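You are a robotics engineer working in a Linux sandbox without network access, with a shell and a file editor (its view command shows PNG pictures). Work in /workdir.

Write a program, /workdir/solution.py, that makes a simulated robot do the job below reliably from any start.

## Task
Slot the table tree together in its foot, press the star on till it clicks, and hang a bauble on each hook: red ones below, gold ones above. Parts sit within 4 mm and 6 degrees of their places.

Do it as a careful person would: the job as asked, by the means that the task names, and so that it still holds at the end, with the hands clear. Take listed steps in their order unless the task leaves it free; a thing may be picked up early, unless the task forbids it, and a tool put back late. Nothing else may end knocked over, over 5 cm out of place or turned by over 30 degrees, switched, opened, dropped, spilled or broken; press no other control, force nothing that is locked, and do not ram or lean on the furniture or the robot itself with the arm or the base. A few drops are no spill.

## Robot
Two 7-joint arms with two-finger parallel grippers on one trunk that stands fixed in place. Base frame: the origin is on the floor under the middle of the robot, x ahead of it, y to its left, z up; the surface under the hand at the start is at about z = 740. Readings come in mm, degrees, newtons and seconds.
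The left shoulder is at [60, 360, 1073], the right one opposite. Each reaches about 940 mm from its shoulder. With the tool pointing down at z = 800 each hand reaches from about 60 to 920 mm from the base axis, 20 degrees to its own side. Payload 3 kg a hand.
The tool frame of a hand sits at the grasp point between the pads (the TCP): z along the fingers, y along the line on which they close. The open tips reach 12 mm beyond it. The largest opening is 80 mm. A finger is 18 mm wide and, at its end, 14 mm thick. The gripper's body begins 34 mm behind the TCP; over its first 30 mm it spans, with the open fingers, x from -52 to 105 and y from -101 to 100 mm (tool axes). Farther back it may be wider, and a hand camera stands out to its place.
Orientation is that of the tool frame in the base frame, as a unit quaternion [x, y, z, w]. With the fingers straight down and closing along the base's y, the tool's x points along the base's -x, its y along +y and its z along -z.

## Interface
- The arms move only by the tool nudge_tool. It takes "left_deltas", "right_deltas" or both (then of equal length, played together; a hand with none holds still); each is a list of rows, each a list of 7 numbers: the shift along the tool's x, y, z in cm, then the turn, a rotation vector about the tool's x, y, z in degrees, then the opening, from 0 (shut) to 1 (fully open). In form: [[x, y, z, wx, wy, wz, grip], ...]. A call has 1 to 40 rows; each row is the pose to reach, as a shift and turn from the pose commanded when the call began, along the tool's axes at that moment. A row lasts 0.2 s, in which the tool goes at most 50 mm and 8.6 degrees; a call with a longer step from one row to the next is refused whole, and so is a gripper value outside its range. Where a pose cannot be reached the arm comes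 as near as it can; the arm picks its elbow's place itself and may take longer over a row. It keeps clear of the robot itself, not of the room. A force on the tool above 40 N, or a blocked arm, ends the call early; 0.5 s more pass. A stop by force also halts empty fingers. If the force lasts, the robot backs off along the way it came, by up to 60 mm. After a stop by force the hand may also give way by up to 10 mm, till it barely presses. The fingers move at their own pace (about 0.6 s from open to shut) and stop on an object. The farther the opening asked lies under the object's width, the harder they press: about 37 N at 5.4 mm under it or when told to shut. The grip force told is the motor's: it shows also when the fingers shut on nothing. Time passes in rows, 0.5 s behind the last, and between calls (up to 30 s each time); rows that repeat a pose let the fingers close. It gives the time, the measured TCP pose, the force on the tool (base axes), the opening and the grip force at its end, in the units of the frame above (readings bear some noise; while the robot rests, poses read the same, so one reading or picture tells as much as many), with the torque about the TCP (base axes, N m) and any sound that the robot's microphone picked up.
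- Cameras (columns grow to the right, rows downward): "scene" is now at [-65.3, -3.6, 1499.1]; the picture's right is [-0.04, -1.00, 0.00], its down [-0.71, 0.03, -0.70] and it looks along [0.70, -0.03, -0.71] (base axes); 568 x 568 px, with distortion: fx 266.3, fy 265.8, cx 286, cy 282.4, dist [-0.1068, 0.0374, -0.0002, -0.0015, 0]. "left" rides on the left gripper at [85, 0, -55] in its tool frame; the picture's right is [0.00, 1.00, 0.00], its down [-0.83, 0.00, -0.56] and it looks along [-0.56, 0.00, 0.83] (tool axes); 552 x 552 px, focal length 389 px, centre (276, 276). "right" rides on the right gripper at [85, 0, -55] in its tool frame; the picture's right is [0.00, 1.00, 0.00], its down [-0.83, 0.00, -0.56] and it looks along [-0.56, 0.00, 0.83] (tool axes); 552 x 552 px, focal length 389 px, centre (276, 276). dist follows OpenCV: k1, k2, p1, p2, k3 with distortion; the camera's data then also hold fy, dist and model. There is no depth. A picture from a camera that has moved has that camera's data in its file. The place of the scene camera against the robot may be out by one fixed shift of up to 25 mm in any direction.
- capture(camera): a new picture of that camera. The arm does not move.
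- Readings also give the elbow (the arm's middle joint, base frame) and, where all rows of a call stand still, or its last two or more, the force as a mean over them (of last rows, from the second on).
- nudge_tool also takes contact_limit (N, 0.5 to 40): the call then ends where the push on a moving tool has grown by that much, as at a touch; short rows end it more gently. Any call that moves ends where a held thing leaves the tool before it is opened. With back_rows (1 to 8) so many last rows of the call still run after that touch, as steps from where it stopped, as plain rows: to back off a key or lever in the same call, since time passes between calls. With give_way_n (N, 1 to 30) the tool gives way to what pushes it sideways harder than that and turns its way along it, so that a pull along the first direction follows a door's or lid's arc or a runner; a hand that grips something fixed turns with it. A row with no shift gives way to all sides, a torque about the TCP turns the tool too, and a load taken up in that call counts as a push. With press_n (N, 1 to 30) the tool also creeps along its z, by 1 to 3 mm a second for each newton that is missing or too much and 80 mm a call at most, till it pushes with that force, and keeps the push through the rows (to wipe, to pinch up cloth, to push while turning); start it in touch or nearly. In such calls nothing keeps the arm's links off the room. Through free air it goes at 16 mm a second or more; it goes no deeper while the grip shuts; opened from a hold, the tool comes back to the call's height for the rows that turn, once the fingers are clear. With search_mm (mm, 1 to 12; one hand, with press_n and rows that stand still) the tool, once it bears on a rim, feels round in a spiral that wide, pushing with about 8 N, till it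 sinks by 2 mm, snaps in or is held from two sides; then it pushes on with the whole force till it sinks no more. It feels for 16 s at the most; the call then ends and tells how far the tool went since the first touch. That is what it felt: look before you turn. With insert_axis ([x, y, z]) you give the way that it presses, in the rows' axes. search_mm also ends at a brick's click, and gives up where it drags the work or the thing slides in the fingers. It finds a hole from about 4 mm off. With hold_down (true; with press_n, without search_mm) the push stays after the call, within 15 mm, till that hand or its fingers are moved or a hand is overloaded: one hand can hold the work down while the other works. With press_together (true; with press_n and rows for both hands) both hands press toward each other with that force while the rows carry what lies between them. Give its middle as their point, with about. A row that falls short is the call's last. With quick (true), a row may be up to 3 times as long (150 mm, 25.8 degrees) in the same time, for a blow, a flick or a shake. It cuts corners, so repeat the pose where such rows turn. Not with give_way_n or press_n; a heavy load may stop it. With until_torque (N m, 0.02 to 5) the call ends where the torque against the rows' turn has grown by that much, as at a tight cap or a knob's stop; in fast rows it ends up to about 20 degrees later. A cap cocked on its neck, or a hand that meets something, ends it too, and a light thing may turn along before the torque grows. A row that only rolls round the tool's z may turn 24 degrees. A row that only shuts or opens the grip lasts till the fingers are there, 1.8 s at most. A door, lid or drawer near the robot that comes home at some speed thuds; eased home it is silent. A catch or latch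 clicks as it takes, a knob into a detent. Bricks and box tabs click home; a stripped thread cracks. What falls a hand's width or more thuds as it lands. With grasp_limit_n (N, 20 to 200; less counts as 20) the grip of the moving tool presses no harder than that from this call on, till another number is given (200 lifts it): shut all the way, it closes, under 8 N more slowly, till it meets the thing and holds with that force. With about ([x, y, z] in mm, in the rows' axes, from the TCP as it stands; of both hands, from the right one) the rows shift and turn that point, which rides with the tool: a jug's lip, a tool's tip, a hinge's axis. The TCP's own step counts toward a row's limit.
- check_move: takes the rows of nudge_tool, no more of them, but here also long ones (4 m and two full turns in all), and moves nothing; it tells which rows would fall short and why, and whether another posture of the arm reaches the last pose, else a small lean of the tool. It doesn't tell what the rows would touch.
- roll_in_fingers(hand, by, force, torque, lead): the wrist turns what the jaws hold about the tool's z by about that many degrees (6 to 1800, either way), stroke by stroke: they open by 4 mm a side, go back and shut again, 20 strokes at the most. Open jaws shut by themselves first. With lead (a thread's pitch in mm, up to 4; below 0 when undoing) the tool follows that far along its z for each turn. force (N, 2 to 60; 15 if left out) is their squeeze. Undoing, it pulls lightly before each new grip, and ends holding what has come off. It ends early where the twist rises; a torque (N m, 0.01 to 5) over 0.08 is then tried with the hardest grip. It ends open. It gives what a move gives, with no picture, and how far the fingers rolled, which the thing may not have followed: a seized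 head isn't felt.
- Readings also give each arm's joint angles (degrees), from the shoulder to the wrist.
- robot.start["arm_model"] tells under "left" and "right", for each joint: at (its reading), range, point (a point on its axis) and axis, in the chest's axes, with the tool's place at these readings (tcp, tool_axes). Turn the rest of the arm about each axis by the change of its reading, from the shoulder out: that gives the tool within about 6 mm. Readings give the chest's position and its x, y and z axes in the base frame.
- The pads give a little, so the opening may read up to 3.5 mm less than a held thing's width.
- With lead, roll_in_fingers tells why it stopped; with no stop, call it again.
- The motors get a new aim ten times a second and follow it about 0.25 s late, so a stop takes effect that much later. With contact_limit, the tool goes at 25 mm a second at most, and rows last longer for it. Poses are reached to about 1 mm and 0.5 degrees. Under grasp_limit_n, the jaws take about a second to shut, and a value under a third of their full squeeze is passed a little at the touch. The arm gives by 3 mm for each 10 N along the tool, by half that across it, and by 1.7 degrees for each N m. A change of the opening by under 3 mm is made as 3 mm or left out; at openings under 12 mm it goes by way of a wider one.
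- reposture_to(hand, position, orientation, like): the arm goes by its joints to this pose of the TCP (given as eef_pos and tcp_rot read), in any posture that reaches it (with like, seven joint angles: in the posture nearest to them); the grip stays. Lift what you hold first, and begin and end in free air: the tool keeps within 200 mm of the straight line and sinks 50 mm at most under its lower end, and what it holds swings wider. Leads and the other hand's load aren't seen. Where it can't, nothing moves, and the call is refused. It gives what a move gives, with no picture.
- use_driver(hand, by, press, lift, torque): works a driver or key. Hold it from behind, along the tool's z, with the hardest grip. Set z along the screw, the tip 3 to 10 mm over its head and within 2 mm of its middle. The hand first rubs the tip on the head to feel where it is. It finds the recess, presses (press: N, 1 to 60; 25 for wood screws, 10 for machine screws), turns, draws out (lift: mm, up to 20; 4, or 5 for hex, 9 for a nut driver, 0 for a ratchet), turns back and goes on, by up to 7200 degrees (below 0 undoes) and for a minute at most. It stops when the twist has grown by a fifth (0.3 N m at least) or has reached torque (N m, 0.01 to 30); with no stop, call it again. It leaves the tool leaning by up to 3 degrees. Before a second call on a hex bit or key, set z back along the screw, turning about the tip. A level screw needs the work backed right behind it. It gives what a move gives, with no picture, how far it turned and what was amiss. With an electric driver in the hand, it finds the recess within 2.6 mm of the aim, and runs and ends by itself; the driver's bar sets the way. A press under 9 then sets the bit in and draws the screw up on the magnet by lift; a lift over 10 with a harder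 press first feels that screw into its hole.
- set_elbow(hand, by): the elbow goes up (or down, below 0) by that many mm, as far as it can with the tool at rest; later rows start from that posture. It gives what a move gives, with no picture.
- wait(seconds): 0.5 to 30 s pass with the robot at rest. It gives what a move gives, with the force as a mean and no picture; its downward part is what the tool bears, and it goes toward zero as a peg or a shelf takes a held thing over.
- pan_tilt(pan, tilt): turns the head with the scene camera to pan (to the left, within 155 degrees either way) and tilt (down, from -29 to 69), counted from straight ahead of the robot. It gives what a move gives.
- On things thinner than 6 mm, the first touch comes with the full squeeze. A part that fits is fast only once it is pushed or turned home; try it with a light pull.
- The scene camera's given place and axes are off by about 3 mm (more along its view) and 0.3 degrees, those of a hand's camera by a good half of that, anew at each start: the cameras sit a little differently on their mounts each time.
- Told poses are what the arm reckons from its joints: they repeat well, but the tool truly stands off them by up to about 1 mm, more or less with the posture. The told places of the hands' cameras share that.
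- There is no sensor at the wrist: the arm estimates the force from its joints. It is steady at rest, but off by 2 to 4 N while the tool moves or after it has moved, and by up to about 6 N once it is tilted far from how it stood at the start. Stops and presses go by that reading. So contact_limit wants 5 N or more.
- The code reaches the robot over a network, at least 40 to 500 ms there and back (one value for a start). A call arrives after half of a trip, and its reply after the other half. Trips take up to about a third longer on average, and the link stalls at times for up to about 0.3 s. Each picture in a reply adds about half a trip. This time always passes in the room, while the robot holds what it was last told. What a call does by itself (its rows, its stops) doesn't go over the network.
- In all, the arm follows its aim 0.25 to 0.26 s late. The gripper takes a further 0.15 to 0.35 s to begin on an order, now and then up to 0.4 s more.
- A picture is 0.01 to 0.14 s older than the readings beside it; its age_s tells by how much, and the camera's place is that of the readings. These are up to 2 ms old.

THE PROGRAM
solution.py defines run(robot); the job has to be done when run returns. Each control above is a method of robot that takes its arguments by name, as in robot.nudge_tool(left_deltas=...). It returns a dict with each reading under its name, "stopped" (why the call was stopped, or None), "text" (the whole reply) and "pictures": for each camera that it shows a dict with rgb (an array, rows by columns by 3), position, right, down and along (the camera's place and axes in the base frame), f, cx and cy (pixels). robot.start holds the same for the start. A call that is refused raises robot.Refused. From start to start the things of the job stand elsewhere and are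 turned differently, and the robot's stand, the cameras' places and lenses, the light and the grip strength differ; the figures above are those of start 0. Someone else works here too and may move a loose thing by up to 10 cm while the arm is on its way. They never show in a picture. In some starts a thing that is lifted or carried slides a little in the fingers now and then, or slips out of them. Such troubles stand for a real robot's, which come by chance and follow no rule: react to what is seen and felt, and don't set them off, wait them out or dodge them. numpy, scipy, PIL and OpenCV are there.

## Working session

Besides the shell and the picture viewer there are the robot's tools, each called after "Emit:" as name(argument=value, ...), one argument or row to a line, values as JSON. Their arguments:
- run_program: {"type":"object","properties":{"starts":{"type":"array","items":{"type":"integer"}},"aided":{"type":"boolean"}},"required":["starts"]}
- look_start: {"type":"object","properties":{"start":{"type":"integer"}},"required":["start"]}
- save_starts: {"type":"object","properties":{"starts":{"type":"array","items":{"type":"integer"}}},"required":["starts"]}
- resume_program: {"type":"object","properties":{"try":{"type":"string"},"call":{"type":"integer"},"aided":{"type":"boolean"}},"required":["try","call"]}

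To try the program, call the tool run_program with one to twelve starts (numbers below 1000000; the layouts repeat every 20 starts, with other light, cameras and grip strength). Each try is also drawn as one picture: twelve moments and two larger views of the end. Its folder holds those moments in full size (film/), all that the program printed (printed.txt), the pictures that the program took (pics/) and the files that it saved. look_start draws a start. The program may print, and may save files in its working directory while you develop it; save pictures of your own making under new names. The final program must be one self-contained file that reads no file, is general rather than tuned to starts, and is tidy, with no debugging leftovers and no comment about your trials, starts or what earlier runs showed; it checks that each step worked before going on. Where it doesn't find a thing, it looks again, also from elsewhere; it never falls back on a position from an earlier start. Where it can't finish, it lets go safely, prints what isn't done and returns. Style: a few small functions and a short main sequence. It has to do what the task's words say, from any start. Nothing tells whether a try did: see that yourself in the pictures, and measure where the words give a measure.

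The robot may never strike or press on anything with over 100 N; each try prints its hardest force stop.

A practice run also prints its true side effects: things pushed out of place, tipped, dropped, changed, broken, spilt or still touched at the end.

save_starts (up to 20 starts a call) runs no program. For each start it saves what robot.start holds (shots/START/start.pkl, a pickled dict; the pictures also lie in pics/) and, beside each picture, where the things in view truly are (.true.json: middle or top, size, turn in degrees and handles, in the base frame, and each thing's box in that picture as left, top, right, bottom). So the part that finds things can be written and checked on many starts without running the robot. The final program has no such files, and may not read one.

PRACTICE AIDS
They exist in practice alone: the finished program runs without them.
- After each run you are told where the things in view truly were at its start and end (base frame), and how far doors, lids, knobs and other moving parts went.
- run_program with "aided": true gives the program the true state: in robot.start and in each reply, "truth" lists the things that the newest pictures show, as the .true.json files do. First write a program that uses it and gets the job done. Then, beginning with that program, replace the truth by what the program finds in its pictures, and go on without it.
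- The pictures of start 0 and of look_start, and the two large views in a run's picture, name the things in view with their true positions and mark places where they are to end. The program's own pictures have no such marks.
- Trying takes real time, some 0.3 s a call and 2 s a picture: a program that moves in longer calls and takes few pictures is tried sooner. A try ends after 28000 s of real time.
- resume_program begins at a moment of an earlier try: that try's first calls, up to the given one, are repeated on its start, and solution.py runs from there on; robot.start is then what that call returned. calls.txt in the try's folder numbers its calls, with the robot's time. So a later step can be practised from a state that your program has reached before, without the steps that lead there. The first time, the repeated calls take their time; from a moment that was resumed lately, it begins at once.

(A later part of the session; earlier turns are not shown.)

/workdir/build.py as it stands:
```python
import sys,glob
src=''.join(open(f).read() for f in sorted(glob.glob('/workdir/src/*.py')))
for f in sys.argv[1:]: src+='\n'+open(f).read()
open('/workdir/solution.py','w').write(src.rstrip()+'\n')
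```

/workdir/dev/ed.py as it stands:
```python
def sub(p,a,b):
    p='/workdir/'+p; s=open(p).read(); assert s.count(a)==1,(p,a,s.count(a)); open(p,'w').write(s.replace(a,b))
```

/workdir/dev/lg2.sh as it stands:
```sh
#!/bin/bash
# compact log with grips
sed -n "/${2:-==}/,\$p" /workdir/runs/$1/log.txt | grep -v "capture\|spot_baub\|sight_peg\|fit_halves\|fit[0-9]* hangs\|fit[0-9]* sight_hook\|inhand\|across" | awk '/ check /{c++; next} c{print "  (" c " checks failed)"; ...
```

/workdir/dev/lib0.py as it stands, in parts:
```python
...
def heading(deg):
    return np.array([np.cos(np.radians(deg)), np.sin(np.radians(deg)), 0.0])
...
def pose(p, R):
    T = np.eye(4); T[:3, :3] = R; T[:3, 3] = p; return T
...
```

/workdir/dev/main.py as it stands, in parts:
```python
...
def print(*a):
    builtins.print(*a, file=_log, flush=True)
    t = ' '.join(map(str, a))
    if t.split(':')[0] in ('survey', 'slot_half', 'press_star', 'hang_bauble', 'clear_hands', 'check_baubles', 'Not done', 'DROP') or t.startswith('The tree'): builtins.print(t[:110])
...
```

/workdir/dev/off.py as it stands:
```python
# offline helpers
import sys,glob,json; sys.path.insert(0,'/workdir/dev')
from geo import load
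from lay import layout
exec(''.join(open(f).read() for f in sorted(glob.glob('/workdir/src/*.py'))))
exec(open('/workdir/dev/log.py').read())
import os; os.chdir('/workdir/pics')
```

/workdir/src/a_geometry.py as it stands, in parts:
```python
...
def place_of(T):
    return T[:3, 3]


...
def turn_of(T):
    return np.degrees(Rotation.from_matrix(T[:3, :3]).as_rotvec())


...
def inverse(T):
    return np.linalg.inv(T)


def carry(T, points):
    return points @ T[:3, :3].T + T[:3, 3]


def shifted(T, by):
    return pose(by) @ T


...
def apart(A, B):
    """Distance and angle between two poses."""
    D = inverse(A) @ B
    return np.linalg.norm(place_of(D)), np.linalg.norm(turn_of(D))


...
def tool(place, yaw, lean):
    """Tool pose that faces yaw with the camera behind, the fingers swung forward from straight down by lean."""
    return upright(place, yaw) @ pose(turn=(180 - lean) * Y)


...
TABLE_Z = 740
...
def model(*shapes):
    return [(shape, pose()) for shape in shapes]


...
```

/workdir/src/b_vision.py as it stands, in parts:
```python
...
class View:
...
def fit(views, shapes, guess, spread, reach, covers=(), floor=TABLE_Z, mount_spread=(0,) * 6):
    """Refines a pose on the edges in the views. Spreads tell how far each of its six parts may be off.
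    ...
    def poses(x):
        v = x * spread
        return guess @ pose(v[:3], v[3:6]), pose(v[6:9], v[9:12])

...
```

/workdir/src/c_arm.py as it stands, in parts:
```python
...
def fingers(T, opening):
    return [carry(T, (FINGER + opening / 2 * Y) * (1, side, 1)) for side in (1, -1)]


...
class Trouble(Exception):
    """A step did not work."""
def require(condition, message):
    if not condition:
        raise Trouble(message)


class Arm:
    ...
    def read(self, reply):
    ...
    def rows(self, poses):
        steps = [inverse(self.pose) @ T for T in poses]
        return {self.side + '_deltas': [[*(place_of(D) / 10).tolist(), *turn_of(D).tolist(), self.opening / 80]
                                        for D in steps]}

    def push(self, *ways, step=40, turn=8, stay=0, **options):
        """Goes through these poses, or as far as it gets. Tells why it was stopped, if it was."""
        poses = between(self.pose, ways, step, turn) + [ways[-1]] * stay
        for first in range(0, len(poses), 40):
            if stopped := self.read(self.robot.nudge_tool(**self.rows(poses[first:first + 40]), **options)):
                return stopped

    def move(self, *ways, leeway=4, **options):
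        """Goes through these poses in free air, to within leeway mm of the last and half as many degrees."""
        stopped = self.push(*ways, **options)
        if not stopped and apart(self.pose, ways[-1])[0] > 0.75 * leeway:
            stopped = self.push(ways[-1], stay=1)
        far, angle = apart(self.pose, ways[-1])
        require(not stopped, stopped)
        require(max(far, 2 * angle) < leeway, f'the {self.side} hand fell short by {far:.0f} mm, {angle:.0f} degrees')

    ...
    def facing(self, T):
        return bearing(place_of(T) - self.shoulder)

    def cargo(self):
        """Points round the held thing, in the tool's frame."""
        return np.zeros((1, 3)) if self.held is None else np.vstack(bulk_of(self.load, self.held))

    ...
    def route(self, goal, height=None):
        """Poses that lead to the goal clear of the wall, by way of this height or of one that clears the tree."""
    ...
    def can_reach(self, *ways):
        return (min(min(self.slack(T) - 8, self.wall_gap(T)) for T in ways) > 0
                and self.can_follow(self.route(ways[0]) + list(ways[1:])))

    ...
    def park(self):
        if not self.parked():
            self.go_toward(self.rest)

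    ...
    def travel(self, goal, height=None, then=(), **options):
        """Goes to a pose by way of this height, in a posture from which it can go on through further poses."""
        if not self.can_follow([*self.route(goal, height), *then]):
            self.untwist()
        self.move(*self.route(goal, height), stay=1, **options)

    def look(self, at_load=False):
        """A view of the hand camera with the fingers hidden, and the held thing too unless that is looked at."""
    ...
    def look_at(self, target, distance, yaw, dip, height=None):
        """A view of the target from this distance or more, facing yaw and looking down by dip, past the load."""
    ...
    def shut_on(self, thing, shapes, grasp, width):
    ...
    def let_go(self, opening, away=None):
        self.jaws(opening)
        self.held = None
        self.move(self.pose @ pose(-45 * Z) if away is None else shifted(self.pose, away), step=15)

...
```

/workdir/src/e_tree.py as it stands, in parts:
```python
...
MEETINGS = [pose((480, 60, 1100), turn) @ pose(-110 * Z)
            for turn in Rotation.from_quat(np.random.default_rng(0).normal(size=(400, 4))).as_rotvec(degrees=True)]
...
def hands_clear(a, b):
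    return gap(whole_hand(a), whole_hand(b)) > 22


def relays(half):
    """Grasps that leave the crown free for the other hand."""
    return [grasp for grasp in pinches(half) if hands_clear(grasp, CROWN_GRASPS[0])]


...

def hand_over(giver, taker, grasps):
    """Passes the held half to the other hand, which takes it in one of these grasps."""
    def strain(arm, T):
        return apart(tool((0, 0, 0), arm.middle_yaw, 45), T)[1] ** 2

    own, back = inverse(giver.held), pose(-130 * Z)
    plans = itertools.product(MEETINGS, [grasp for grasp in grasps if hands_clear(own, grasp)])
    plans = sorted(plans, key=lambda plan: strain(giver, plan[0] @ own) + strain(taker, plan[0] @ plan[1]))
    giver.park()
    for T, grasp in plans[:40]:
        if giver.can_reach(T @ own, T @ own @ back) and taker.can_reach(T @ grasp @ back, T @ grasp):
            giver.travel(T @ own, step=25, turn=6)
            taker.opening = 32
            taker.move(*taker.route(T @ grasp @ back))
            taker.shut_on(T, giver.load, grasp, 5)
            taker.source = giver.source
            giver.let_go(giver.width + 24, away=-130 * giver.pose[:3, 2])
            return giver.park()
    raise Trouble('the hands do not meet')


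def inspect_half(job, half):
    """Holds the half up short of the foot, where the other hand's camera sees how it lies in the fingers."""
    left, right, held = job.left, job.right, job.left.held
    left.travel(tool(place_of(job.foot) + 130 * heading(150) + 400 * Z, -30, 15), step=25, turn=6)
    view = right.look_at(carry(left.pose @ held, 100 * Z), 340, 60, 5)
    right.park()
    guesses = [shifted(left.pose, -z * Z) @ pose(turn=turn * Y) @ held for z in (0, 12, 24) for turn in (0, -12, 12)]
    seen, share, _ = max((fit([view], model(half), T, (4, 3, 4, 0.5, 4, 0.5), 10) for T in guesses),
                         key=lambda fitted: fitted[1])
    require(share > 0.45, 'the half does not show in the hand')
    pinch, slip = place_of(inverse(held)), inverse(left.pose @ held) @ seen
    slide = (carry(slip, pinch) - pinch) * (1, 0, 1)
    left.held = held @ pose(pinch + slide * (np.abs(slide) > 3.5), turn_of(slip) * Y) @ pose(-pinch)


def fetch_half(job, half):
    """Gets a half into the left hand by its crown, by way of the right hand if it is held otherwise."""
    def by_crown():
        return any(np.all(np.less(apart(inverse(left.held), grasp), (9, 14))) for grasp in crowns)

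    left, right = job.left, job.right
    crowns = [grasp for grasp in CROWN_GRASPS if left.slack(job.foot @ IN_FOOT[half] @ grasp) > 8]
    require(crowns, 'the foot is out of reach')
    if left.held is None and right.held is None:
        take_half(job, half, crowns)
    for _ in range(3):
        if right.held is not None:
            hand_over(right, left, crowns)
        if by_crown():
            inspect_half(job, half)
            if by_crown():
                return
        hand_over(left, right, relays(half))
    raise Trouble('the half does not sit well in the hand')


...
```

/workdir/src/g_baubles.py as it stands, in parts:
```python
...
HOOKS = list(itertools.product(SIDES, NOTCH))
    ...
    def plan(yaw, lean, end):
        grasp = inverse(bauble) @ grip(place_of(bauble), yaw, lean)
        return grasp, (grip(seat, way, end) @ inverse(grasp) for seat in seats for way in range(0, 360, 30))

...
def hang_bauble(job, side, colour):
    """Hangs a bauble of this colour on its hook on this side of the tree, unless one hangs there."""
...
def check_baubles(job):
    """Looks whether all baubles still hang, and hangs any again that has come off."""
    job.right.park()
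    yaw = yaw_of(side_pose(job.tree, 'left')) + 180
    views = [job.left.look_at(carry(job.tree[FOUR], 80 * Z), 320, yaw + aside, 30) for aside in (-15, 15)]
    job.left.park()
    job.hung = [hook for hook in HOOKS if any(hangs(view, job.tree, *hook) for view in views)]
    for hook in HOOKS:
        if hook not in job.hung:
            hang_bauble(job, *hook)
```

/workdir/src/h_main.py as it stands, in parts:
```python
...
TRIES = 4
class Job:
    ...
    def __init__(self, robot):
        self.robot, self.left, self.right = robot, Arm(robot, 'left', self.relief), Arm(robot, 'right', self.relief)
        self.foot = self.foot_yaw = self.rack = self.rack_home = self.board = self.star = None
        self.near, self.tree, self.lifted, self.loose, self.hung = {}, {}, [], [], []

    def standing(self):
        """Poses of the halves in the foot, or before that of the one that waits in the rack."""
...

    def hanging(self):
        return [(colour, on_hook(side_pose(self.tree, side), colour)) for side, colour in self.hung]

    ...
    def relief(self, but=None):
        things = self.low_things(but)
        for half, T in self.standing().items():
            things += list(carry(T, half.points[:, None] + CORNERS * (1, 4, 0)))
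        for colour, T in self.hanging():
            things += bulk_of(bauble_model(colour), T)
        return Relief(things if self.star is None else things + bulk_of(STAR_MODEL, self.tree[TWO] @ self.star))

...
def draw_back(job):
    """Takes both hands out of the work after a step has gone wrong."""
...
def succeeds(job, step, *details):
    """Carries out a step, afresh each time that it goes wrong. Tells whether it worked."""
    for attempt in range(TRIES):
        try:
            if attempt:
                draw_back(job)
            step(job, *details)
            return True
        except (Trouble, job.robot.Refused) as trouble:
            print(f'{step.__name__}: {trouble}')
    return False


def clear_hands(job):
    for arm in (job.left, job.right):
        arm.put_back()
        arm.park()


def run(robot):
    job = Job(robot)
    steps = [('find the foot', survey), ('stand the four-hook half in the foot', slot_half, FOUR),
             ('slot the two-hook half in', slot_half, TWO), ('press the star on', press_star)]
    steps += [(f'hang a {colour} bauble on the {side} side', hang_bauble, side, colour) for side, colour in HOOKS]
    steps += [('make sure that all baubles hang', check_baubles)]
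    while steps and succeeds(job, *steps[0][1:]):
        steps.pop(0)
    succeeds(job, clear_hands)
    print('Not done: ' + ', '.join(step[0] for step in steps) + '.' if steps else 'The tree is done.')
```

```bash
cd /workdir && cp -r src src_bak4 && ls runs | tail -30 | tr '\n' ' '; echo; grep -n "fell short" runs/050_start25/log.txt | head; grep -n -B12 -m1 "hang_bauble: the right hand fell" runs/050_start25/log.txt | cut -c1-420
```

```text
040_start24 040_start26 040_start27 041_start20 041_start21 041_start22 041_start24 041_start25 041_start26 041_start28 041_start29 042_start20 042_start21 042_start23 042_start24 042_start27 042_start31 043_start27 044_start31 045_start31 046_start31 047_start31 048_start31 049_start31 050_start20 050_start21 050_start22 050_start23 050_start24 050_start25 
616:hang_bauble: the right hand fell short by 15 mm, 8 degrees
649:hang_bauble: the right hand fell short by 17 mm, 9 degrees
682:hang_bauble: the right hand fell short by 15 mm, 7 degrees
715:hang_bauble: the right hand fell short by 18 mm, 9 degrees
604-  #582 capture {'camera': 'right'}
605-  fit_halves 0.87 four [699.5  23.6 746. ] yaw -147.3 tilt [0.  0.1] two [699.7  23.3 745.9] yaw 121.0 tilt [-0.2  0.2]
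606-  #584 t=814.9 r 8  p=[485.0, -25.1, 866.1] F=[-1.0, -1.4, 0.3] w=79.7 q=[65, 19, -25, 132, 12, 28, 21] 
607-  #585 capture {'camera': 'right'}
608-  #587 t=817.9 r 11  p=[497.0, -42.1, 867.3] F=[-1.1, 0.3, -0.1] w=79.7 q=[52, 17, -15, 131, 12, 29, -38] 
609-  #588 capture {'camera': 'right'}
610-  spot_baubles r[507. -22. 766.]y40t5 g[624. -35. 753.]y171t98
611-  #590 t=822.0 r 11  p=[464.2, -33.5, 839.5] F=[1.9, -0.2, 1.8] w=34.3 q=[75, 30, -23, 147, 31, -30, 4] 
612-  #591 capture {'camera': 'right'}
613-  fit73 take red n=1 share=0.66 [507.2 -22.3 766.1] yaw 40.3 tilt [-4.8 -0.5]
614-  #592 t=823.4 r 4  p=[485.5, -26.7, 833.4] F=[0.7, -3.0, 0.2] w=34.3 q=[72, 33, -30, 146, 1, -33, 17] 
615-  #593 t=824.2 r 3  p=[488.9, -26.4, 834.9] F=[0.2, -1.1, 0.3] w=34.3 q=[66, 31, -25, 146, 3, -33, 12] 
616:hang_bauble: the right hand fell short by 15 mm, 8 degrees
```

```bash
cd /workdir && nproc && free -g | head -2 && cat dev/v1.py dev/ed.py; ls runs/050_start25 | head -30 | tr '\n' ' '; ls runs/050_start25/pics | wc -l
```

```text
2
               total        used        free      shared  buff/cache   available
Mem:               3           0           3           0           0           3
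exec(open('/workdir/dev/off.py').read())
import pickle, time
_quiet[0] = 1
def views_of(run, nums, side='right'):
    st = pickle.load(open(sorted(glob.glob(f'/workdir/runs/{run}/state*.pkl'), key=lambda f: len(f))[-1], 'rb'))
    return [View(load(f'/workdir/runs/{run}/pics/{n:03d}_{side}.png'), st['mounts'][side == 'right']) for n in nums]
def crop(views, shapes, T, r=40, n=130):
    out = []
    for v in views:
        c = v.project(place_of(T)); k = n / (2 * r * v.scale(place_of(T)))
        M = np.float32([[k, 0, n / 2 - k * c[0]], [0, k, n / 2 - k * c[1]]])
        im = cv2.warpAffine(np.ascontiguousarray(v.rgb[..., ::-1]), M, (n, n), flags=cv2.INTER_CUBIC)
        for sh, l in shapes:
            for p in v.project(carry(T @ l, list(sh.edges(carry(inverse(T @ l), place_of(v.pose))))[0])).reshape(-1, 2):
                q = (M @ np.append(p, 1)).round().astype(int)
                if 0 <= min(q) and max(q) < n: im[q[1], q[0]] = (255, 255, 0)
        out.append(im)
    return np.hstack(out)
def sheet_of(tiles, cols, name='tmp.png'):
    tiles = tiles + [tiles[0] * 0] * (-len(tiles) % cols)
    cv2.imwrite('/workdir/pics/' + name, np.vstack([np.hstack(tiles[i:i + cols]) for i in range(0, len(tiles), cols)]))
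def sub(p,a,b):
    p='/workdir/'+p; s=open(p).read(); assert s.count(a)==1,(p,a,s.count(a)); open(p,'w').write(s.replace(a,b))
calls.txt film.png fit10.jpg fit11.jpg fit12.jpg fit13.jpg fit14.jpg fit18.jpg fit19.jpg fit21.jpg fit22.jpg fit23.jpg fit24.jpg fit25.jpg fit28.jpg fit33.jpg fit38.jpg fit39.jpg fit40.jpg fit42.jpg fit45.jpg fit50.jpg fit51.jpg fit53.jpg fit56.jpg fit58.jpg fit59.jpg fit61.jpg fit63.jpg fit65.jpg 0ls: cannot access 'runs/050_start25/pics': No such file or directory
```

```bash
cd /workdir && for r in runs/03[0-8]* runs/039* runs/050*; do [ -f $r/log.txt ] && python3 - "$r" <<'E'
import sys,re
r=sys.argv[1]; m=(99,'')
for l in open(r+'/log.txt'):
    g=re.search(r' r \d+ .*p=(\[[^]]*\]).*q=(\[[^]]*\])',l)
    if g:
        q=eval(g.group(2))
        if q[5]<m[0]: m=(q[5],g.group(1),q)
print(r[5:],m)
E
done; grep -n "507\.\|#5[89][0-9] " runs/030_start25/log.txt | head -8 | cut -c1-200; sed -n 585,596p runs/050_start25/calls.txt | cut -c1-200
```

```text
030_start24 (-4, '[603.1, -228.5, 790.0]', [0, 31, 11, 135, -10, -4, -8])
030_start25 (-14, '[508.9, -160.6, 789.8]', [32, 28, -19, 141, -60, -14, 48])
031_start0 (5, '[545.2, -239.5, 846.5]', [12, 15, 8, 143, 57, 5, -75])
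031_start2 (-4, '[540.7, -171.7, 788.3]', [-3, 28, 26, 141, 29, -4, -60])
031_start3 (0, '[483.8, -168.7, 844.1]', [20, 13, 14, 148, 66, 0, -74])
031_start9 (-8, '[534.6, -180.3, 791.3]', [2, 27, 9, 142, -36, -8, 8])
032_start26 (0, '[655.0, -81.8, 819.5]', [6, 40, 26, 107, 99, 0, -123])
032_start27 (-17, '[615.9, -13.7, 879.8]', [48, 36, -3, 108, 95, -17, -71])
032_start28 (-13, '[469.0, -138.1, 791.9]', [14, 24, 4, 150, -35, -13, 7])
032_start29 (-9, '[534.7, -180.6, 791.3]', [1, 27, 16, 145, -6, -9, -20])
032_start30 (16, '[493.1, -169.5, 1128.4]', [62, -39, -41, 155, 24, 16, -62])
032_start43 (4, '[356.6, -157.2, 857.7]', [61, -5, -30, 170, -8, 4, -2])
034_start30 (-19, '[477.4, -153.9, 791.8]', [37, 27, -24, 145, -62, -19, 43])
034_start31 (3, '[554.6, -223.5, 848.9]', [27, 16, -5, 142, 53, 3, -56])
034_start32 (-7, '[518.7, -124.9, 792.3]', [6, 27, 17, 143, -9, -7, -17])
034_start33 (-33, '[510.9, -103.6, 839.9]', [-26, 40, 55, 149, 18, -33, -54])
034_start34 (-7, '[624.1, -105.3, 904.5]', [-23, 32, 36, 125, -69, -7, 32])
034_start35 (-30, '[680.8, -10.3, 882.0]', [27, 49, 18, 78, 121, -30, -113])
034_start36 (-4, '[595.1, -195.7, 791.5]', [3, 31, 11, 135, -13, -4, -7])
034_start37 (-22, '[609.3, -110.0, 903.8]', [-23, 36, 60, 128, 65, -22, -88])
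034_start38 (-9, '[537.3, -230.7, 792.7]', [-8, 26, 24, 146, 22, -9, -44])
034_start39 (-6, '[647.8, -82.6, 887.1]', [-18, 39, 33, 116, -81, -6, 40])
038_start30 (-16, '[475.2, -154.5, 796.0]', [34, 25, -20, 146, -60, -16, 40])
038_start33 (-2, '[637.0, -58.1, 881.7]', [6, 32, 29, 114, 87, -2, -110])
038_start38 (-8, '[536.7, -231.4, 791.9]', [-9, 26, 27, 145, 28, -8, -51])
039_start20 (19, '[545.2, -134.2, 953.7]', [15, 2, 10, 141, -1, 19, 1])
039_start21 (12, '[451.9, -120.1, 1135.1]', [61, -39, -31, 159, 24, 12, -53])
039_start22 (-6, '[539.4, -173.0, 791.3]', [-6, 28, 25, 143, 7, -6, -43])
039_start23 (4, '[480.6, -166.6, 848.8]', [49, 12, -14, 147, 76, 4, -80])
039_start24 (-3, '[602.6, -228.4, 791.6]', [-2, 30, 12, 135, -12, -3, -6])
039_start25 (-13, '[508.3, -159.9, 792.0]', [27, 26, -14, 142, -58, -13, 44])
050_start20 (-30, '[585.9, -85.1, 844.2]', [77, 47, -57, 133, -39, -30, 70])
050_start21 (5, '[472.6, -12.2, 1104.2]', [107, -38, -67, 147, 21, 5, -80])
050_start22 (-24, '[591.9, -92.6, 844.2]', [-3, 34, 29, 137, 3, -24, -26])
050_start23 (2, '[627.8, -58.0, 942.7]', [63, 25, -28, 118, 96, 2, -81])
050_start24 (-33, '[557.7, -178.1, 836.7]', [36, 27, -13, 148, 4, -33, 8])
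050_start25 (-33, '[485.5, -26.7, 833.4]', [72, 33, -30, 146, 1, -33, 17])
585 815.0 s capture
586 815.1 s check_move
587 817.9 s nudge_tool
588 818.1 s capture
589 819.2 s check_move
590 822.0 s nudge_tool
591 822.1 s capture
592 823.4 s nudge_tool
593 824.2 s nudge_tool
594 825.8 s wait
595 827.2 s nudge_tool
596 828.2 s nudge_tool
```

```bash
cd /workdir && grep -n "spot_baubles\|GRIP right\|fit[0-9]* take " runs/050_start22/log.txt | cut -c1-190 | head -12; grep -n "RING_GRASP =" src_bak*/g*; grep -B6 "p=\[539.4, -173.0, 791.3\]" runs/039_start22/log.txt | cut -c1-200 | head -14
```

```text
21:  spot_baubles r[ 493. -134.  766.]y50t1 r[ 408. -142.  766.]y-127t0 r[485. -50. 766.]y-131t1 g[447. -96. 766.]y49t1 g[531. -88. 766.]y51t1 g[ 455. -181.  766.]y-135t1
48:  fit5 take green n=1 share=0.70 [789.3 175.3 744.2] yaw -148.7 tilt [0. 0.]
100:  fit16 take green n=1 share=0.65 [775.4 260.2 744.2] yaw -148.8 tilt [0.1 0. ]
156:  fit27 take gold n=1 share=0.71 [ 539.7 -173.3  755.6] yaw 50.4 tilt [-0.9  0.2]
159:  #154 GRIP right w=8.1 t=253.1 p=[539.4, -172.8, 790.8]
203:  spot_baubles r[ 408. -143.  767.]y53t1 r[ 493. -135.  766.]y-129t1 r[485. -50. 767.]y48t1 g[ 455. -181.  766.]y45t1 g[531. -89. 767.]y-130t2 g[447. -96. 767.]y-130t1
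206:  fit39 take gold n=1 share=0.29 [707.2  -0.9 945.6] yaw -10.4 tilt [0. 0.]
209:  #193 GRIP right w=8.1 t=315.4 p=[707.5, -0.9, 983.3]
221:  fit40 take gold n=1 share=0.27 [707.8   0.6 945.7] yaw 169.7 tilt [0. 0.]
224:  #209 GRIP right w=8.1 t=345.9 p=[707.5, 0.5, 984.0]
238:  spot_baubles r[ 409. -143.  766.]y-129t0 r[ 494. -134.  765.]y-129t2 r[486. -49. 766.]y51t4 g[ 455. -181.  767.]y46t1 g[447. -96. 766.]y51t1 g[533. -88. 766.]y50t1
241:  fit41 take red n=1 share=0.66 [ 409.  -142.7  766.2] yaw 50.6 tilt [0.1 0.3]
src_bak1/g_baubles.py:3:RING_GRASP = tool(BALL_DROP * Z, 0, 40) @ pose(-6 * Z)
src_bak2/g_baubles.py:3:RING_GRASP = tool(BALL_DROP * Z, 0, 40) @ pose(-6 * Z)
src_bak3/g_baubles.py:3:RING_GRASP = tool(BALL_DROP * Z, 0, 40) @ pose(-6 * Z)
src_bak4/g_baubles.py:3:RING_GRASP = tool(BALL_DROP * Z, 0, 40) @ pose(-6 * Z)
  #168 capture {'camera': 'right'}
  fit12 find_star gold n=2 share=0.63 [ 539.8 -173.5  755.6] yaw -129.6 tilt [0.9 0. ]
  #170 t=273.7 r 14  p=[521.0, -182.7, 848.2] F=[-0.6, -0.9, 1.8] w=32.5 q=[12, 14, 11, 150, 17, -4, -25] 
  #171 capture {'camera': 'right'}
  fit13 take gold n=1 share=0.71 [ 539.8 -173.6  755.5] yaw 50.4 tilt [-0.9 -0. ]
  #172 t=275.5 r 3  p=[539.6, -173.7, 826.6] F=[-0.2, 0.5, 0.2] w=32.5 q=[-10, 22, 29, 144, 8, -1, -43] 
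  #173 t=278.1 r 9 {'contact_limit': 10} p=[539.4, -173.0, 791.3] F=[1.6, 0.5, 0.5] w=32.5 q=[-6, 28, 25, 143, 7, -6, -43] 
```

```bash
cd /workdir && for r in 050_start22 050_start25 050_start24 038_start30; do echo $r; grep -A1 "GRIP right w=1[789]" runs/$r/log.txt | grep " r 4" | sed 's/.*p=/p=/; s/F=[^]]*]//' | cut -c1-100; done; sed -n 560,603p runs/050_start25/log.txt | grep -v capture | cut -c1-170
```

```text
050_start22
p=[406.8, -144.7, 794.0]  w=18.6 q=[-60, -57, 111, 158, 144, 59, -113] 
p=[491.4, -137.4, 793.0]  w=18.3 q=[-57, 66, 60, 137, -139, 21, 62] 
p=[453.0, -183.7, 794.8]  w=18.6 q=[31, 17, -7, 147, 136, 28, -160] 
p=[483.2, -53.5, 793.9]  w=18.6 q=[110, 60, -65, 138, 137, 50, -104] 
p=[440.8, -199.0, 783.8]  w=18.3 q=[157, -26, -145, 159, -11, -14, -210] 
p=[443.4, -98.4, 794.8]  w=18.6 q=[-56, 69, 63, 143, -145, 30, 69] 
050_start25
p=[393.9, -86.2, 793.1]  w=18.5 q=[-56, 73, 67, 155, -148, 58, 93] 
p=[422.9, -139.1, 795.1]  w=18.7 q=[110, 41, -60, 149, 157, 30, -118] 
p=[475.7, -110.1, 794.4]  w=18.7 q=[82, 32, -42, 136, 160, 20, -137] 
p=[445.4, -57.1, 794.4]  w=18.7 q=[102, 42, -51, 135, 158, 18, -116] 
p=[543.9, -78.1, 797.3]  w=18.7 q=[36, 32, 2, 120, 116, 1, -108] 
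p=[427.1, -138.4, 793.6]  w=18.5 q=[52, 19, -26, 150, 121, 46, -160] 
050_start24
p=[493.8, -149.7, 793.5]  w=18.4 q=[-66, 79, 67, 146, -145, 53, 79] 
p=[573.7, -177.1, 794.6]  w=18.4 q=[96, 66, -65, 134, 140, 44, -92] 
p=[601.6, -96.9, 793.9]  w=18.4 q=[55, 39, -24, 113, 151, 10, -133] 
p=[520.1, -203.7, 793.2]  w=18.4 q=[106, 72, -67, 145, 146, 51, -88] 
038_start30
p=[352.3, -98.5, 794.7]  w=18.5 q=[124, 39, -62, 154, 162, 30, -120] 
p=[389.0, -146.3, 794.6]  w=18.5 q=[132, 65, -66, 160, 152, 49, -93] 
p=[437.6, -109.4, 795.4]  w=18.5 q=[121, 61, -66, 149, 146, 44, -97] 
p=[400.7, -61.5, 795.6]  w=18.2 q=[122, 50, -61, 145, 152, 30, -105] 
p=[448.7, -23.8, 794.5]  w=18.5 q=[105, 45, -53, 133, 148, 24, -112] 
p=[484.6, -71.7, 795.2]  w=18.5 q=[115, 65, -65, 139, 142, 44, -91] 
  #542 t=759.9 r 4  p=[427.1, -138.4, 793.6] F=[1.9, -1.4, 1.8] w=18.5 q=[52, 19, -26, 150, 121, 46, -160] 
  #543 t=761.5 r 5  p=[426.6, -138.8, 853.6] F=[1.2, -1.3, -0.4] w=18.5 q=[52, 6, -27, 153, 113, 38, -152] 
  #545 t=764.2 r 9  p=[615.2, -62.7, 888.5] F=[0.5, -1.6, 0.3] w=18.5 q=[55, 27, -24, 119, 107, 16, -109] 
  fit68 sight_hook gold n=1 share=0.53 [617.4 -60.2 860.7] yaw 44.5 tilt [-0.4 -1.3]
inhand [-0.1  0.1 -0.3] yaw 0.0 tilt [-0.5 -0.9]
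  fit69 sight_hook green n=1 share=0.95 [699.9  21.  746. ] yaw -46.0 tilt [ 0.  -0.1]
across [ 0.1 -1.1  0.3] yaw -0.0 tilt [-0. -0.] 0.9470198675496688
  #547 t=765.8 r 4  p=[641.5, -36.6, 879.1] F=[-0.5, -1.8, 0.8] w=18.5 q=[54, 32, -23, 112, 99, 16, -98] 
  #548 t=767.6 r 6  p=[655.1, -24.2, 879.5] F=[-1.3, 0.1, 1.1] w=18.5 q=[54, 35, -22, 109, 97, 16, -95] 
  #549 t=769.2 r 5  p=[654.7, -23.9, 873.4] F=[0.5, -1.6, 0.4] w=18.5 q=[54, 35, -22, 108, 98, 16, -96] 
  #550 t=771.0 r 4  p=[654.6, -23.5, 873.4] F=[1.0, -0.8, 1.6] w=31.4 q=[54, 35, -22, 109, 98, 16, -97] 
  #551 t=772.8 r 6  p=[604.8, -72.3, 903.9] F=[0.4, -2.7, 0.1] w=31.4 q=[54, 23, -23, 122, 102, 15, -105] 
  fit70 hangs gold n=1 share=0.82 [656.8 -19.2 844.7] yaw 44.6 tilt [ 0.1 -0.1]
hung left gold [ 2.   1.2 -0.3] yaw 0.0 tilt [-0.  0.] 0.8157894736842105
== hang_bauble ['near', 'red'] call 552 t 772.8
  #554 t=776.1 r 12  p=[611.2, -133.4, 1019.1] F=[0.7, -1.1, 2.4] w=79.9 q=[55, 7, -35, 124, 28, 38, -60] 
  #557 t=779.1 r 11  p=[520.6, 19.4, 1018.2] F=[0.8, -3.3, 0.6] w=79.9 q=[79, 7, -38, 125, -17, 35, 53] 
  fit_halves 0.70 four [700.8  21.7 745.9] yaw -46.0 tilt [ 0.  -0.2] two [700.7  22.5 745.8] yaw -135.5 tilt [-0.1  0.1]
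  fit71 hangs red n=1 share=0.00 [753.8 -33.3 785.7] yaw 134.0 tilt [-0.   0.2]
hung near red [0. 0. 0.] yaw -0.0 tilt [0. 0.] 0.0
  #561 t=782.3 r 10  p=[369.6, -113.7, 959.3] F=[1.7, -0.4, 0.0] w=79.9 q=[74, -21, -38, 156, -23, 41, 53] 
  #564 t=785.8 r 13  p=[422.2, -201.1, 958.2] F=[-0.4, -1.3, 1.8] w=79.9 q=[82, -33, -62, 154, -39, 46, -8] 
  #565 elbow right 787.2 [56, -20, -35, 156, -15, 39, -25] None
  spot_baubles r[507. -22. 766.]y-141t4
  #569 t=791.5 r 14  p=[699.9, 22.8, 1044.2] F=[1.6, -0.2, 0.9] w=31.4 q=[48, 42, -28, 64, 19, 78, -51] 
  fit72 take gold n=1 share=0.54 [700.4  22.1 945.8] yaw 93.6 tilt [0. 0.]
  #571 t=793.0 r 3  p=[700.5, 21.1, 1018.7] F=[-0.9, -0.4, 1.6] w=31.4 q=[46, 43, -24, 66, 17, 74, -70] 
  #572 t=795.2 r 8 {'contact_limit': 10} p=[700.7, 23.0, 984.1] F=[-0.3, 1.0, 2.0] w=31.4 q=[46, 44, -24, 69, 17, 70, -70] 
  #573 GRIP right w=7.9 t=797.3 p=[700.8, 23.0, 984.1]
  #573 t=797.3 r 4  p=[700.8, 23.0, 984.1] F=[-0.3, 0.9, 2.1] w=7.9 q=[46, 44, -24, 69, 17, 70, -70] 
  #574 t=802.0 r 21  p=[700.6, 22.8, 984.2] F=[-0.2, -3.0, 2.5] w=7.9 q=[56, 48, -40, 69, 30, 73, 27] 
  #575 t=803.8 r 4  p=[700.5, 22.7, 984.2] F=[-0.6, -2.9, 2.3] w=31.9 q=[56, 48, -40, 69, 30, 72, 27] 
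  #576 t=805.0 r 3  p=[700.0, 22.0, 1029.4] F=[0.0, 0.9, 1.2] w=31.9 q=[56, 47, -42, 66, 30, 78, 27] 
  #578 t=808.9 r 13  p=[611.4, -132.7, 1019.9] F=[1.2, -0.5, 0.7] w=79.7 q=[56, 7, -36, 124, 28, 38, -61] 
  #581 t=812.2 r 11  p=[520.9, 19.7, 1019.3] F=[1.6, -0.8, 1.1] w=79.7 q=[80, 7, -39, 125, -16, 35, 53] 
```

```bash
cd /workdir && cat dev/drops.py | head -30; for r in runs/0[0-3]* ; do case $r in runs/039*) continue;; esac; [ -f $r/log.txt ] && grep -H -B2 "left the\|no longer\|has left\|lost" $r/log.txt | grep "#[0-9]* t=.*\(left the\|lost\)" | sed 's/F=.*w=/w=/; s/ q=\[[^]]*\]//; s/runs.//; s/.log.txt//' | cut -c1-200; done | head -30
```

```text
def run(robot):
    robot = Spy(robot); robot.verbose = True
    rng = np.random.default_rng(int(abs(robot.start['left_eef_pos'][0] * 100)))
    job = Job(robot); survey(job)
    def drop(arm, by):
        s = rng.uniform(0.15, 0.8)
        arm.move(shifted(arm.pose, 20 * Z), shifted(arm.pose, 20 * Z + s * by), step=25)
        print('DROP', show(arm.pose @ arm.held)); p = place_of(arm.pose @ arm.held) * (1, 1, 0) + TABLE_Z * Z
        arm.jaws(14 if arm.width < 10 else 30); arm.held = None; arm.read(robot.wait(seconds=2))
        return p
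    for half in (FOUR, TWO):
        try:
            arm = job.left
            found = find_in_rack(arm, IN_RACK, job.near['rack'], job.foot) if half is FOUR else found
            T = found[half]
            if half is FOUR: T = T @ pose(turn=180 * round(wrap(225 - yaw_of(T)) / 180) * Z)
            grasp = max(CROWN_GRASPS[:2], key=lambda g: min(arm.slack(T @ g), 20))
            arm.take(T, model(half), grasp, 32, 5)
            p = drop(arm, 135 * Z + 45 * T[:3, 0])
            for turn in (-25, 25): arm.look_at(p, 450, arm.facing(pose(p)) + turn, 58); print('VIEW', robot.n)
        except Trouble as t: print('trouble', t)
    job.left.go_home()
    arm = job.right
    star = find_star(arm, job.near['board']); star = star @ pose(turn=180 * round(wrap(45 - yaw_of(star)) / 180) * Z)
    arm.take(star, model(STAR, SOCKET), STAR_GRASP, 32, 8)
    drop(arm, 100 * Z)
    for colour in ('red', 'gold', 'red'):
        try:
            baubles = find_baubles(arm, colour, job.near['board'], [])
            T = min([T @ pose(turn=180 * round(wrap(30 - yaw_of(T)) / 180) * Z) for k, T in baubles if k == colour], key=lambda T: place_of(T) @ T[:3, 0])
027_start22:  #48 t=66.4 l 6  p=[750.9, 152.2, 1020.0] w=0.0 stopped in row 4 (left hand): the held thing left the tool; the commanded pose is now the measured one
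032_start26:  #184 t=263.0 r 5  p=[457.1, -160.8, 853.3] w=0.0 stopped in row 5 (right hand): the held thing left the tool; the commanded pose is now the measured one
032_start26:  #239 t=333.3 r 5  p=[508.8, -190.0, 854.4] w=0.0 stopped in row 5 (right hand): the held thing left the tool; the commanded pose is now the measured one
034_start35:  #219 t=372.6 r 5  p=[452.2, -166.2, 853.2] w=0.0 stopped in row 5 (right hand): the held thing left the tool; the commanded pose is now the measured one
034_start38:  #161 t=240.9 r 15  p=[547.2, -212.6, 1030.9] w=0.0 heard: thud | stopped in row 6 (right hand): the held thing left the tool; the commanded pose is now the measured one
034_start39:  #243 t=441.8 r 5  p=[546.3, -120.1, 853.7] w=0.0 stopped in row 5 (right hand): the held thing left the tool; the commanded pose is now the measured one
038_start38:  #327 t=485.7 r 8  p=[579.3, -24.0, 864.6] w=0.0 heard: thud | stopped in row 3 (right hand): the held thing left the tool; the commanded pose is now the measured one
```

```bash
cd /workdir && dev/lg2.sh 050_start21 "== slot_half \['two" 210 | head -70
```

```text
(no output)
```

```bash
cd /workdir && dev/lg2.sh 050_start21 "== slot_half" 200 | head -50; grep -n " l [0-9]" runs/050_start21/log.txt | tail -22 | cut -c1-220
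```

```text
== slot_half ['four'] call 40 t 49.5
  fit5 take green n=1 share=0.73 [914.  190.4 744.4] yaw -152.7 tilt [ 0. -0.]
  #56 GRIP left w=4.5 t=70.9 p=[892.4, 179.4, 920.8]
  fit6 take green n=1 share=0.83 [918.8 106.  744.4] yaw -159.3 tilt [0.  0.1]
  #75 GRIP left w=4.8 t=99.2 p=[874.4, 88.8, 874.6]
  #87 GRIP right w=0.0 t=130.0 p=[470.5, -13.0, 1098.4]
slot_half: the grasp missed
  #99 elbow left 149.6 [62, 0, -24, 117, 0, 63, 18] None
  #100 elbow left 150.5 [62, 0, -24, 117, 0, 63, 18] None
  #101 reposture left 152.7 [62.4, -0.4, -24.1, 117.6, -0.1, 62.5, 18.3] None
  #106 elbow right 160.3 [14, 0, 24, 117, 0, 63, 18] None
  #107 elbow right 161.3 [14, 0, 24, 117, 0, 63, 18] None
  #108 reposture right 162.4 [14.3, -0.2, 24.0, 117.4, 0.3, 63.0, 18.2] None
  #118 GRIP right w=0.0 t=186.5 p=[471.0, -12.5, 1099.4]
slot_half: the grasp missed
  #130 elbow left 206.1 [59, 0, -21, 117, 0, 63, 18] None
  #131 elbow left 207.0 [59, 0, -21, 117, 0, 63, 18] None
  #132 reposture left 209.1 [59.0, -0.4, -20.6, 117.7, -0.1, 62.6, 18.3] None
  #137 elbow right 216.9 [17, 0, 21, 118, 0, 63, 18] None
  #138 elbow right 217.8 [17, 0, 21, 118, 0, 63, 18] None
  #139 reposture right 218.7 [17.1, -0.4, 21.2, 117.7, 0.2, 62.6, 18.1] None
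  #149 GRIP right w=5.0 t=243.0 p=[470.9, -13.0, 1099.7]
  #162 GRIP left w=0.0 t=275.1 p=[476.3, 114.2, 1145.6]
slot_half: the grasp missed
  #174 elbow left 295.5 [57, 0, -19, 118, 0, 63, 18] None
  #175 elbow left 296.5 [57, 0, -19, 118, 0, 63, 18] None
  #176 reposture left 298.5 [57.2, -0.3, -18.8, 117.5, -0.1, 62.7, 18.5] None
  #181 elbow right 306.3 [18, 0, 21, 117, 0, 63, 18] None
  #182 elbow right 307.2 [18, 0, 21, 117, 0, 63, 18] None
  #183 reposture right 308.1 [17.8, -0.2, 20.5, 117.5, 0.4, 62.8, 18.0] None
  #192 GRIP left w=0.0 t=331.3 p=[476.8, 114.8, 1145.0]
slot_half: the grasp missed
== clear_hands [] call 194 t 334.6
  (1 checks failed)
  #200 elbow right 343.4 [55, 0, -17, 118, -1, 62, 19] None
  #201 elbow right 344.3 [55, 0, -17, 118, -1, 62, 19] None
  #202 reposture right 346.2 [55.3, -0.3, -16.8, 117.4, -0.3, 62.9, 18.4] None
clear_hands: row 1 steps farther than a row can; nothing moved
  (1 checks failed)
  (1 checks failed)
  #209 elbow right 363.3 [17, 74, 41, 27, 32, 165, -110] None
  #210 elbow right 364.3 [17, 74, 41, 27, 32, 165, -110] None
  #211 reposture right 370.8 [7.4, 0.0, 31.0, 117.1, -0.2, 63.2, 18.3] None
  (1 checks failed)
  #217 elbow right 378.2 [8, 0, 31, 118, 0, 62, 18] None
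  #218 elbow right 379.1 [8, 0, 31, 118, 0, 62, 18] None
  #219 reposture right 380.2 [7.5, -0.2, 30.8, 117.3, 0.3, 63.0, 18.2] None
clear_hands: row 1 steps farther than a row can; nothing moved
  (1 checks failed)
  (1 checks failed)
110:  #129 t=205.2 l 15  p=[489.4, 19.8, 1077.2] F=[-1.4, -1.4, 1.1] w=4.5 q=[59, 0, -21, 117, 0, 63, 18] 
114:  #134 t=212.9 l 15  p=[368.7, 430.0, 1051.4] F=[-1.0, -0.7, 2.3] w=4.5 q=[24, -59, -37, 164, -36, 63, 15] 
120:  #146 t=231.7 l 34  p=[484.3, 110.4, 1092.7] F=[-0.6, 1.4, 2.9] w=4.5 q=[104, -75, -80, 138, -17, 45, -51] 
125:  #150 t=245.0 l 4  p=[484.4, 110.4, 1092.7] F=[0.5, 1.1, 3.1] w=28.5 q=[104, -75, -80, 138, -17, 46, -51] 
126:  #151 t=247.4 l 9  p=[513.4, 222.3, 1152.6] F=[-1.7, 1.2, 2.7] w=28.5 q=[95, -77, -74, 128, -13, 65, -53] 
127:  #153 t=251.4 l 16  p=[369.3, 430.0, 1050.1] F=[-1.8, -0.6, 1.0] w=28.5 q=[22, -58, -36, 164, -34, 61, 14] 
130:  #160 t=267.2 l 17  p=[471.5, 213.1, 1225.7] F=[-2.5, -0.6, 2.7] w=31.5 q=[86, -73, -57, 137, -23, 59, -57] 
131:  #161 t=273.3 l 27 {'contact_limit': 10} p=[476.3, 114.2, 1145.6] F=[-2.7, -0.1, 2.2] w=31.5 q=[96, -66, -68, 144, -28, 38, -55] 
133:  #162 t=275.1 l 4  p=[476.3, 114.2, 1145.6] F=[-2.7, -0.2, 2.2] w=0.0 q=[96, -66, -68, 144, -28, 38, -55] 
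134:  #163 t=277.1 l 4  p=[476.3, 114.2, 1145.6] F=[-2.6, -0.1, 2.2] w=32.0 q=[96, -66, -68, 144, -28, 38, -55] 
135:  #164 t=278.4 l 3  p=[474.6, 149.6, 1174.1] F=[-1.5, 0.3, 2.6] w=32.0 q=[92, -69, -64, 142, -26, 45, -56] 
137:  #166 t=281.4 l 4  p=[474.7, 149.3, 1174.0] F=[-1.5, 0.3, 2.6] w=35.0 q=[92, -69, -64, 142, -26, 45, -56] 
138:  #167 t=282.6 l 2  p=[472.8, 172.4, 1192.9] F=[-1.8, -0.3, 2.1] w=35.0 q=[89, -71, -61, 141, -25, 50, -56] 
139:  #169 t=286.7 l 17  p=[371.2, 431.1, 1049.9] F=[-1.7, -0.1, 1.7] w=35.0 q=[22, -57, -35, 164, -34, 61, 13] 
141:  #173 t=294.6 l 14  p=[490.3, 19.3, 1080.4] F=[-1.3, -0.9, 2.2] w=35.0 q=[57, 0, -19, 117, 0, 63, 18] 
145:  #178 t=302.1 l 14  p=[369.7, 430.6, 1050.4] F=[-2.3, -1.2, 1.7] w=35.0 q=[20, -57, -34, 164, -32, 60, 12] 
152:  #190 t=323.4 l 17  p=[471.0, 214.1, 1226.0] F=[-1.3, 0.8, 2.6] w=32.0 q=[85, -72, -57, 137, -20, 58, -59] 
153:  #191 t=329.5 l 27 {'contact_limit': 10} p=[476.8, 114.8, 1145.0] F=[-2.5, 0.2, 2.2] w=32.0 q=[96, -63, -68, 144, -24, 38, -57] 
155:  #192 t=331.3 l 4  p=[476.8, 114.8, 1145.0] F=[-2.4, 0.3, 2.1] w=0.0 q=[96, -63, -68, 144, -24, 38, -57] 
156:  #193 t=333.1 l 4  p=[476.8, 114.8, 1145.0] F=[-2.5, 0.3, 2.2] w=32.0 q=[96, -63, -68, 144, -24, 38, -57] 
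157:  #194 t=334.6 l 4  p=[474.8, 149.9, 1173.5] F=[-0.8, 0.4, 0.9] w=32.0 q=[91, -67, -63, 142, -23, 45, -58] 
160:  #196 t=338.7 l 17  p=[370.0, 429.6, 1049.9] F=[-2.0, -1.0, 0.5] w=32.0 q=[19, -56, -33, 165, -31, 60, 12] 
```

```bash
cd /workdir && cat dev/off.py && python - <<'E'
exec(open('/workdir/dev/ed.py').read())
# batches and second push
sub('src/c_arm.py','''        for first in range(0, len(poses), 40):
            if stopped := self.read(self.robot.nudge_tool(**self.rows(poses[first:first + 40]), **options)):
                return stopped
''','''        for first in range(0, len(poses), 40):
            batch = poses[first:first + 40]
            stopped = self.read(self.robot.nudge_tool(**self.rows(batch), **options))
            if stopped or apart(self.pose, batch[-1])[0] > 5:
                return stopped
''')
sub('src/c_arm.py','''        if not stopped and apart(self.pose, ways[-1])[0] > 0.75 * leeway:
''','''        if not stopped and 0.75 * leeway < apart(self.pose, ways[-1])[0] < 2 * leeway + 20:
''')
# hand-over with a look
sub('src/e_tree.py','''def hand_over(giver, taker, grasps):
    """Passes the held half to the other hand, which takes it in one of these grasps."""
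    def strain(arm, T):
        return apart(tool((0, 0, 0), arm.middle_yaw, 45), T)[1] ** 2

    own, back = inverse(giver.held), pose(-130 * Z)
    plans = itertools.product(MEETINGS, [grasp for grasp in grasps if hands_clear(own, grasp)])
    plans = sorted(plans, key=lambda plan: strain(giver, plan[0] @ own) + strain(taker, plan[0] @ plan[1]))
    giver.park()
    for T, grasp in plans[:40]:
        if giver.can_reach(T @ own, T @ own @ back) and taker.can_reach(T @ grasp @ back, T @ grasp):
            giver.travel(T @ own, step=25, turn=6)
            taker.opening = 32
            taker.move(*taker.route(T @ grasp @ back))
            taker.shut_on(T, giver.load, grasp, 5)
            taker.source = giver.source
            giver.let_go(giver.width + 24, away=-130 * giver.pose[:3, 2])
            return giver.park()
    raise Trouble('the hands do not meet')


def inspect_half(job, half):
    """Holds the half up short of the foot, where the other hand's camera sees how it lies in the fingers."""
    left, right, held = job.left, job.right, job.left.held
    left.travel(tool(place_of(job.foot) + 130 * heading(150) + 400 * Z, -30, 15), step=25, turn=6)
    view = right.look_at(carry(left.pose @ held, 100 * Z), 340, 60, 5)
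    right.park()
    guesses = [shifted(left.pose, -z * Z) @ pose(turn=turn * Y) @ held for z in (0, 12, 24) for turn in (0, -12, 12)]
    seen, share, _ = max((fit([view], model(half), T, (4, 3, 4, 0.5, 4, 0.5), 10) for T in guesses),
                         key=lambda fitted: fitted[1])
    require(share > 0.45, 'the half does not show in the hand')
    pinch, slip = place_of(inverse(held)), inverse(left.pose @ held) @ seen
    slide = (carry(slip, pinch) - pinch) * (1, 0, 1)
    left.held = held @ pose(pinch + slide * (np.abs(slide) > 3.5), turn_of(slip) * Y) @ pose(-pinch)
''','''def note_slip(arm, half, view):
    """Sees in a view of the other hand's camera how far the held half has slid and pivoted between the fingers."""
    guesses = [shifted(arm.pose, -z * Z) @ pose(turn=turn * Y) for z in (0, 12, 24) for turn in range(-24, 25, 12)]
    seen, share, _ = max((fit([view], [(half, arm.held)], T, (4, 3, 4, 0.5, 4, 0.5), 10) for T in guesses),
                         key=lambda fitted: fitted[1])
    require(share > 0.4, 'the half does not show in the hand')
    slip = inverse(arm.pose) @ seen
    slide = place_of(slip) * (1, 0, 1)
    arm.held = pose(slide * (np.linalg.norm(slide) > 4), turn_of(slip) * Y) @ arm.held


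def hand_over(job, half, giver, taker, grasps):
    """Passes the held half to the other hand, which looks at it aslant and takes it in one of these grasps."""
    def strain(arm, T):
        return apart(tool((0, 0, 0), arm.middle_yaw, 45), T)[1] ** 2

    own, back = inverse(giver.held), pose(-130 * Z)
    plans = itertools.product(MEETINGS, [grasp for grasp in grasps if hands_clear(own, grasp)])
    plans = sorted(plans, key=lambda plan: strain(giver, plan[0] @ own) + strain(taker, plan[0] @ plan[1]))
    giver.park()
    for T, grasp in plans[:40]:
        slant = min((T @ grasp @ pose(turn=turn * X) @ back for turn in (30, -30)), key=lambda S: strain(taker, S))
        if giver.can_reach(T @ own, T @ own @ back) and taker.can_reach(slant, T @ grasp @ back, T @ grasp):
            giver.travel(T @ own, step=25, turn=6)
            require(giver.held is not None, 'the half has left the hand')
            taker.opening = 32
            taker.move(*taker.route(slant), stay=1, leeway=20)
            note_slip(giver, half, taker.look())
            T = giver.pose @ giver.held
            taker.move(T @ grasp @ back)
            taker.shut_on(T, giver.load, grasp, 5)
            taker.source = taker.resting(open_spots(job, job.relief())[0])
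            giver.let_go(giver.width + 24, away=-130 * giver.pose[:3, 2])
            return giver.park()
    raise Trouble('the hands do not meet')


def inspect_half(job, half):
    """Holds the half up short of the foot, where the other hand's camera sees how it lies in the fingers."""
    left, right = job.left, job.right
    left.travel(tool(place_of(job.foot) + 130 * heading(150) + 400 * Z, -30, 15), step=25, turn=6)
    view = right.look_at(carry(left.pose @ left.held, 100 * Z), 340, 60, 5)
    right.park()
    note_slip(left, half, view)
''')
sub('src/e_tree.py','hand_over(right, left, crowns)','hand_over(job, half, right, left, crowns)')
sub('src/e_tree.py','hand_over(left, right, relays(half))','hand_over(job, half, left, right, relays(half))')
E
grep -h "inspect_half" runs/038*/log.txt runs/050*/log.txt | awk '{print $1,$5}' | sort -t= -k2 | tail -3
```

```text
# offline helpers
import sys,glob,json; sys.path.insert(0,'/workdir/dev')
from geo import load
from lay import layout
exec(''.join(open(f).read() for f in sorted(glob.glob('/workdir/src/*.py'))))
exec(open('/workdir/dev/log.py').read())
import os; os.chdir('/workdir/pics')
fit7 share=0.95
fit9 share=0.97
fit6 share=0.98
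```

```bash
cd /workdir && python - <<'E'
exec(open('/workdir/dev/ed.py').read())
sub('src/e_tree.py','taker.source = taker.resting(open_spots(job, job.relief())[0])','taker.source = spare_place(job, taker)')
sub('src/e_tree.py','''def hand_over(job,''','''def spare_place(job, arm):
    """A pose on the open table at which the hand can leave what it holds."""
    spot = place_of(job.foot) + 165 * heading(148)
    T = tool(spot, arm.facing(pose(spot)), 0)
    return shifted(T, (TABLE_Z - carry(T, arm.cargo())[:, 2].min()) * Z) @ arm.held


def hand_over(job,''')
# main sequence
sub('src/h_main.py','''    for attempt in range(TRIES):
        try:
            if attempt:
                draw_back(job)
            step(job, *details)
            return True
        except (Trouble, job.robot.Refused) as trouble:
            print(f'{step.__name__}: {trouble}')
    return False
''','''    for _ in range(TRIES):
        try:
            if job.upset:
                draw_back(job)
            step(job, *details)
            job.upset = False
            return True
        except (Trouble, job.robot.Refused) as trouble:
            job.upset = True
            print(f'{step.__name__}: {trouble}')
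    return False
''')
sub('src/h_main.py','''        self.near, self.tree, self.lifted, self.loose, self.hung = {}, {}, [], [], []
''','''        self.near, self.tree, self.lifted, self.loose, self.hung = {}, {}, [], [], []
        self.upset = False
''')
sub('src/h_main.py','''    steps += [(f'hang a {colour} bauble on the {side} side', hang_bauble, side, colour) for side, colour in HOOKS]
    steps += [('make sure that all baubles hang', check_baubles)]
    while steps and succeeds(job, *steps[0][1:]):
        steps.pop(0)
    succeeds(job, clear_hands)
    print('Not done: ' + ', '.join(step[0] for step in steps) + '.' if steps else 'The tree is done.')
''','''    while steps and succeeds(job, *steps[0][1:]):
        steps.pop(0)
    if not steps:
        decorate(job)
    succeeds(job, clear_hands)
    left = [step[0] for step in steps] + [f'hang a {colour} bauble on the {side} side' for side, colour in job.bare()]
    print(f'Not done: {", ".join(left)}.' if left else 'The tree is done.')
''')
sub('src/h_main.py','''def clear_hands(job):''','''def decorate(job):
    """Hangs a bauble on each hook and looks the tree over, in a second round for any hook that is still bare."""
    for _ in range(2):
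        if job.bare():
            for hook in job.bare():
                succeeds(job, hang_bauble, *hook)
            succeeds(job, check_baubles)


def clear_hands(job):''')
sub('src/h_main.py','''    def hanging(self):''','''    def bare(self):
        return [hook for hook in HOOKS if hook not in self.hung]

    def hanging(self):''')
sub('src/g_baubles.py','''    """Looks whether all baubles still hang, and hangs any again that has come off."""
    job.right.park()
''','''    """Looks from the other side which hooks bear their baubles."""
    clear_hands(job)
''')
sub('src/g_baubles.py','''    for hook in HOOKS:
        if hook not in job.hung:
            hang_bauble(job, *hook)
''','')
E
python build.py dev/log.py dev/main.py; grep -n "== slot_half" runs/050_start21/log.txt
```

```text
33:== slot_half ['four'] call 40 t 49.5
```

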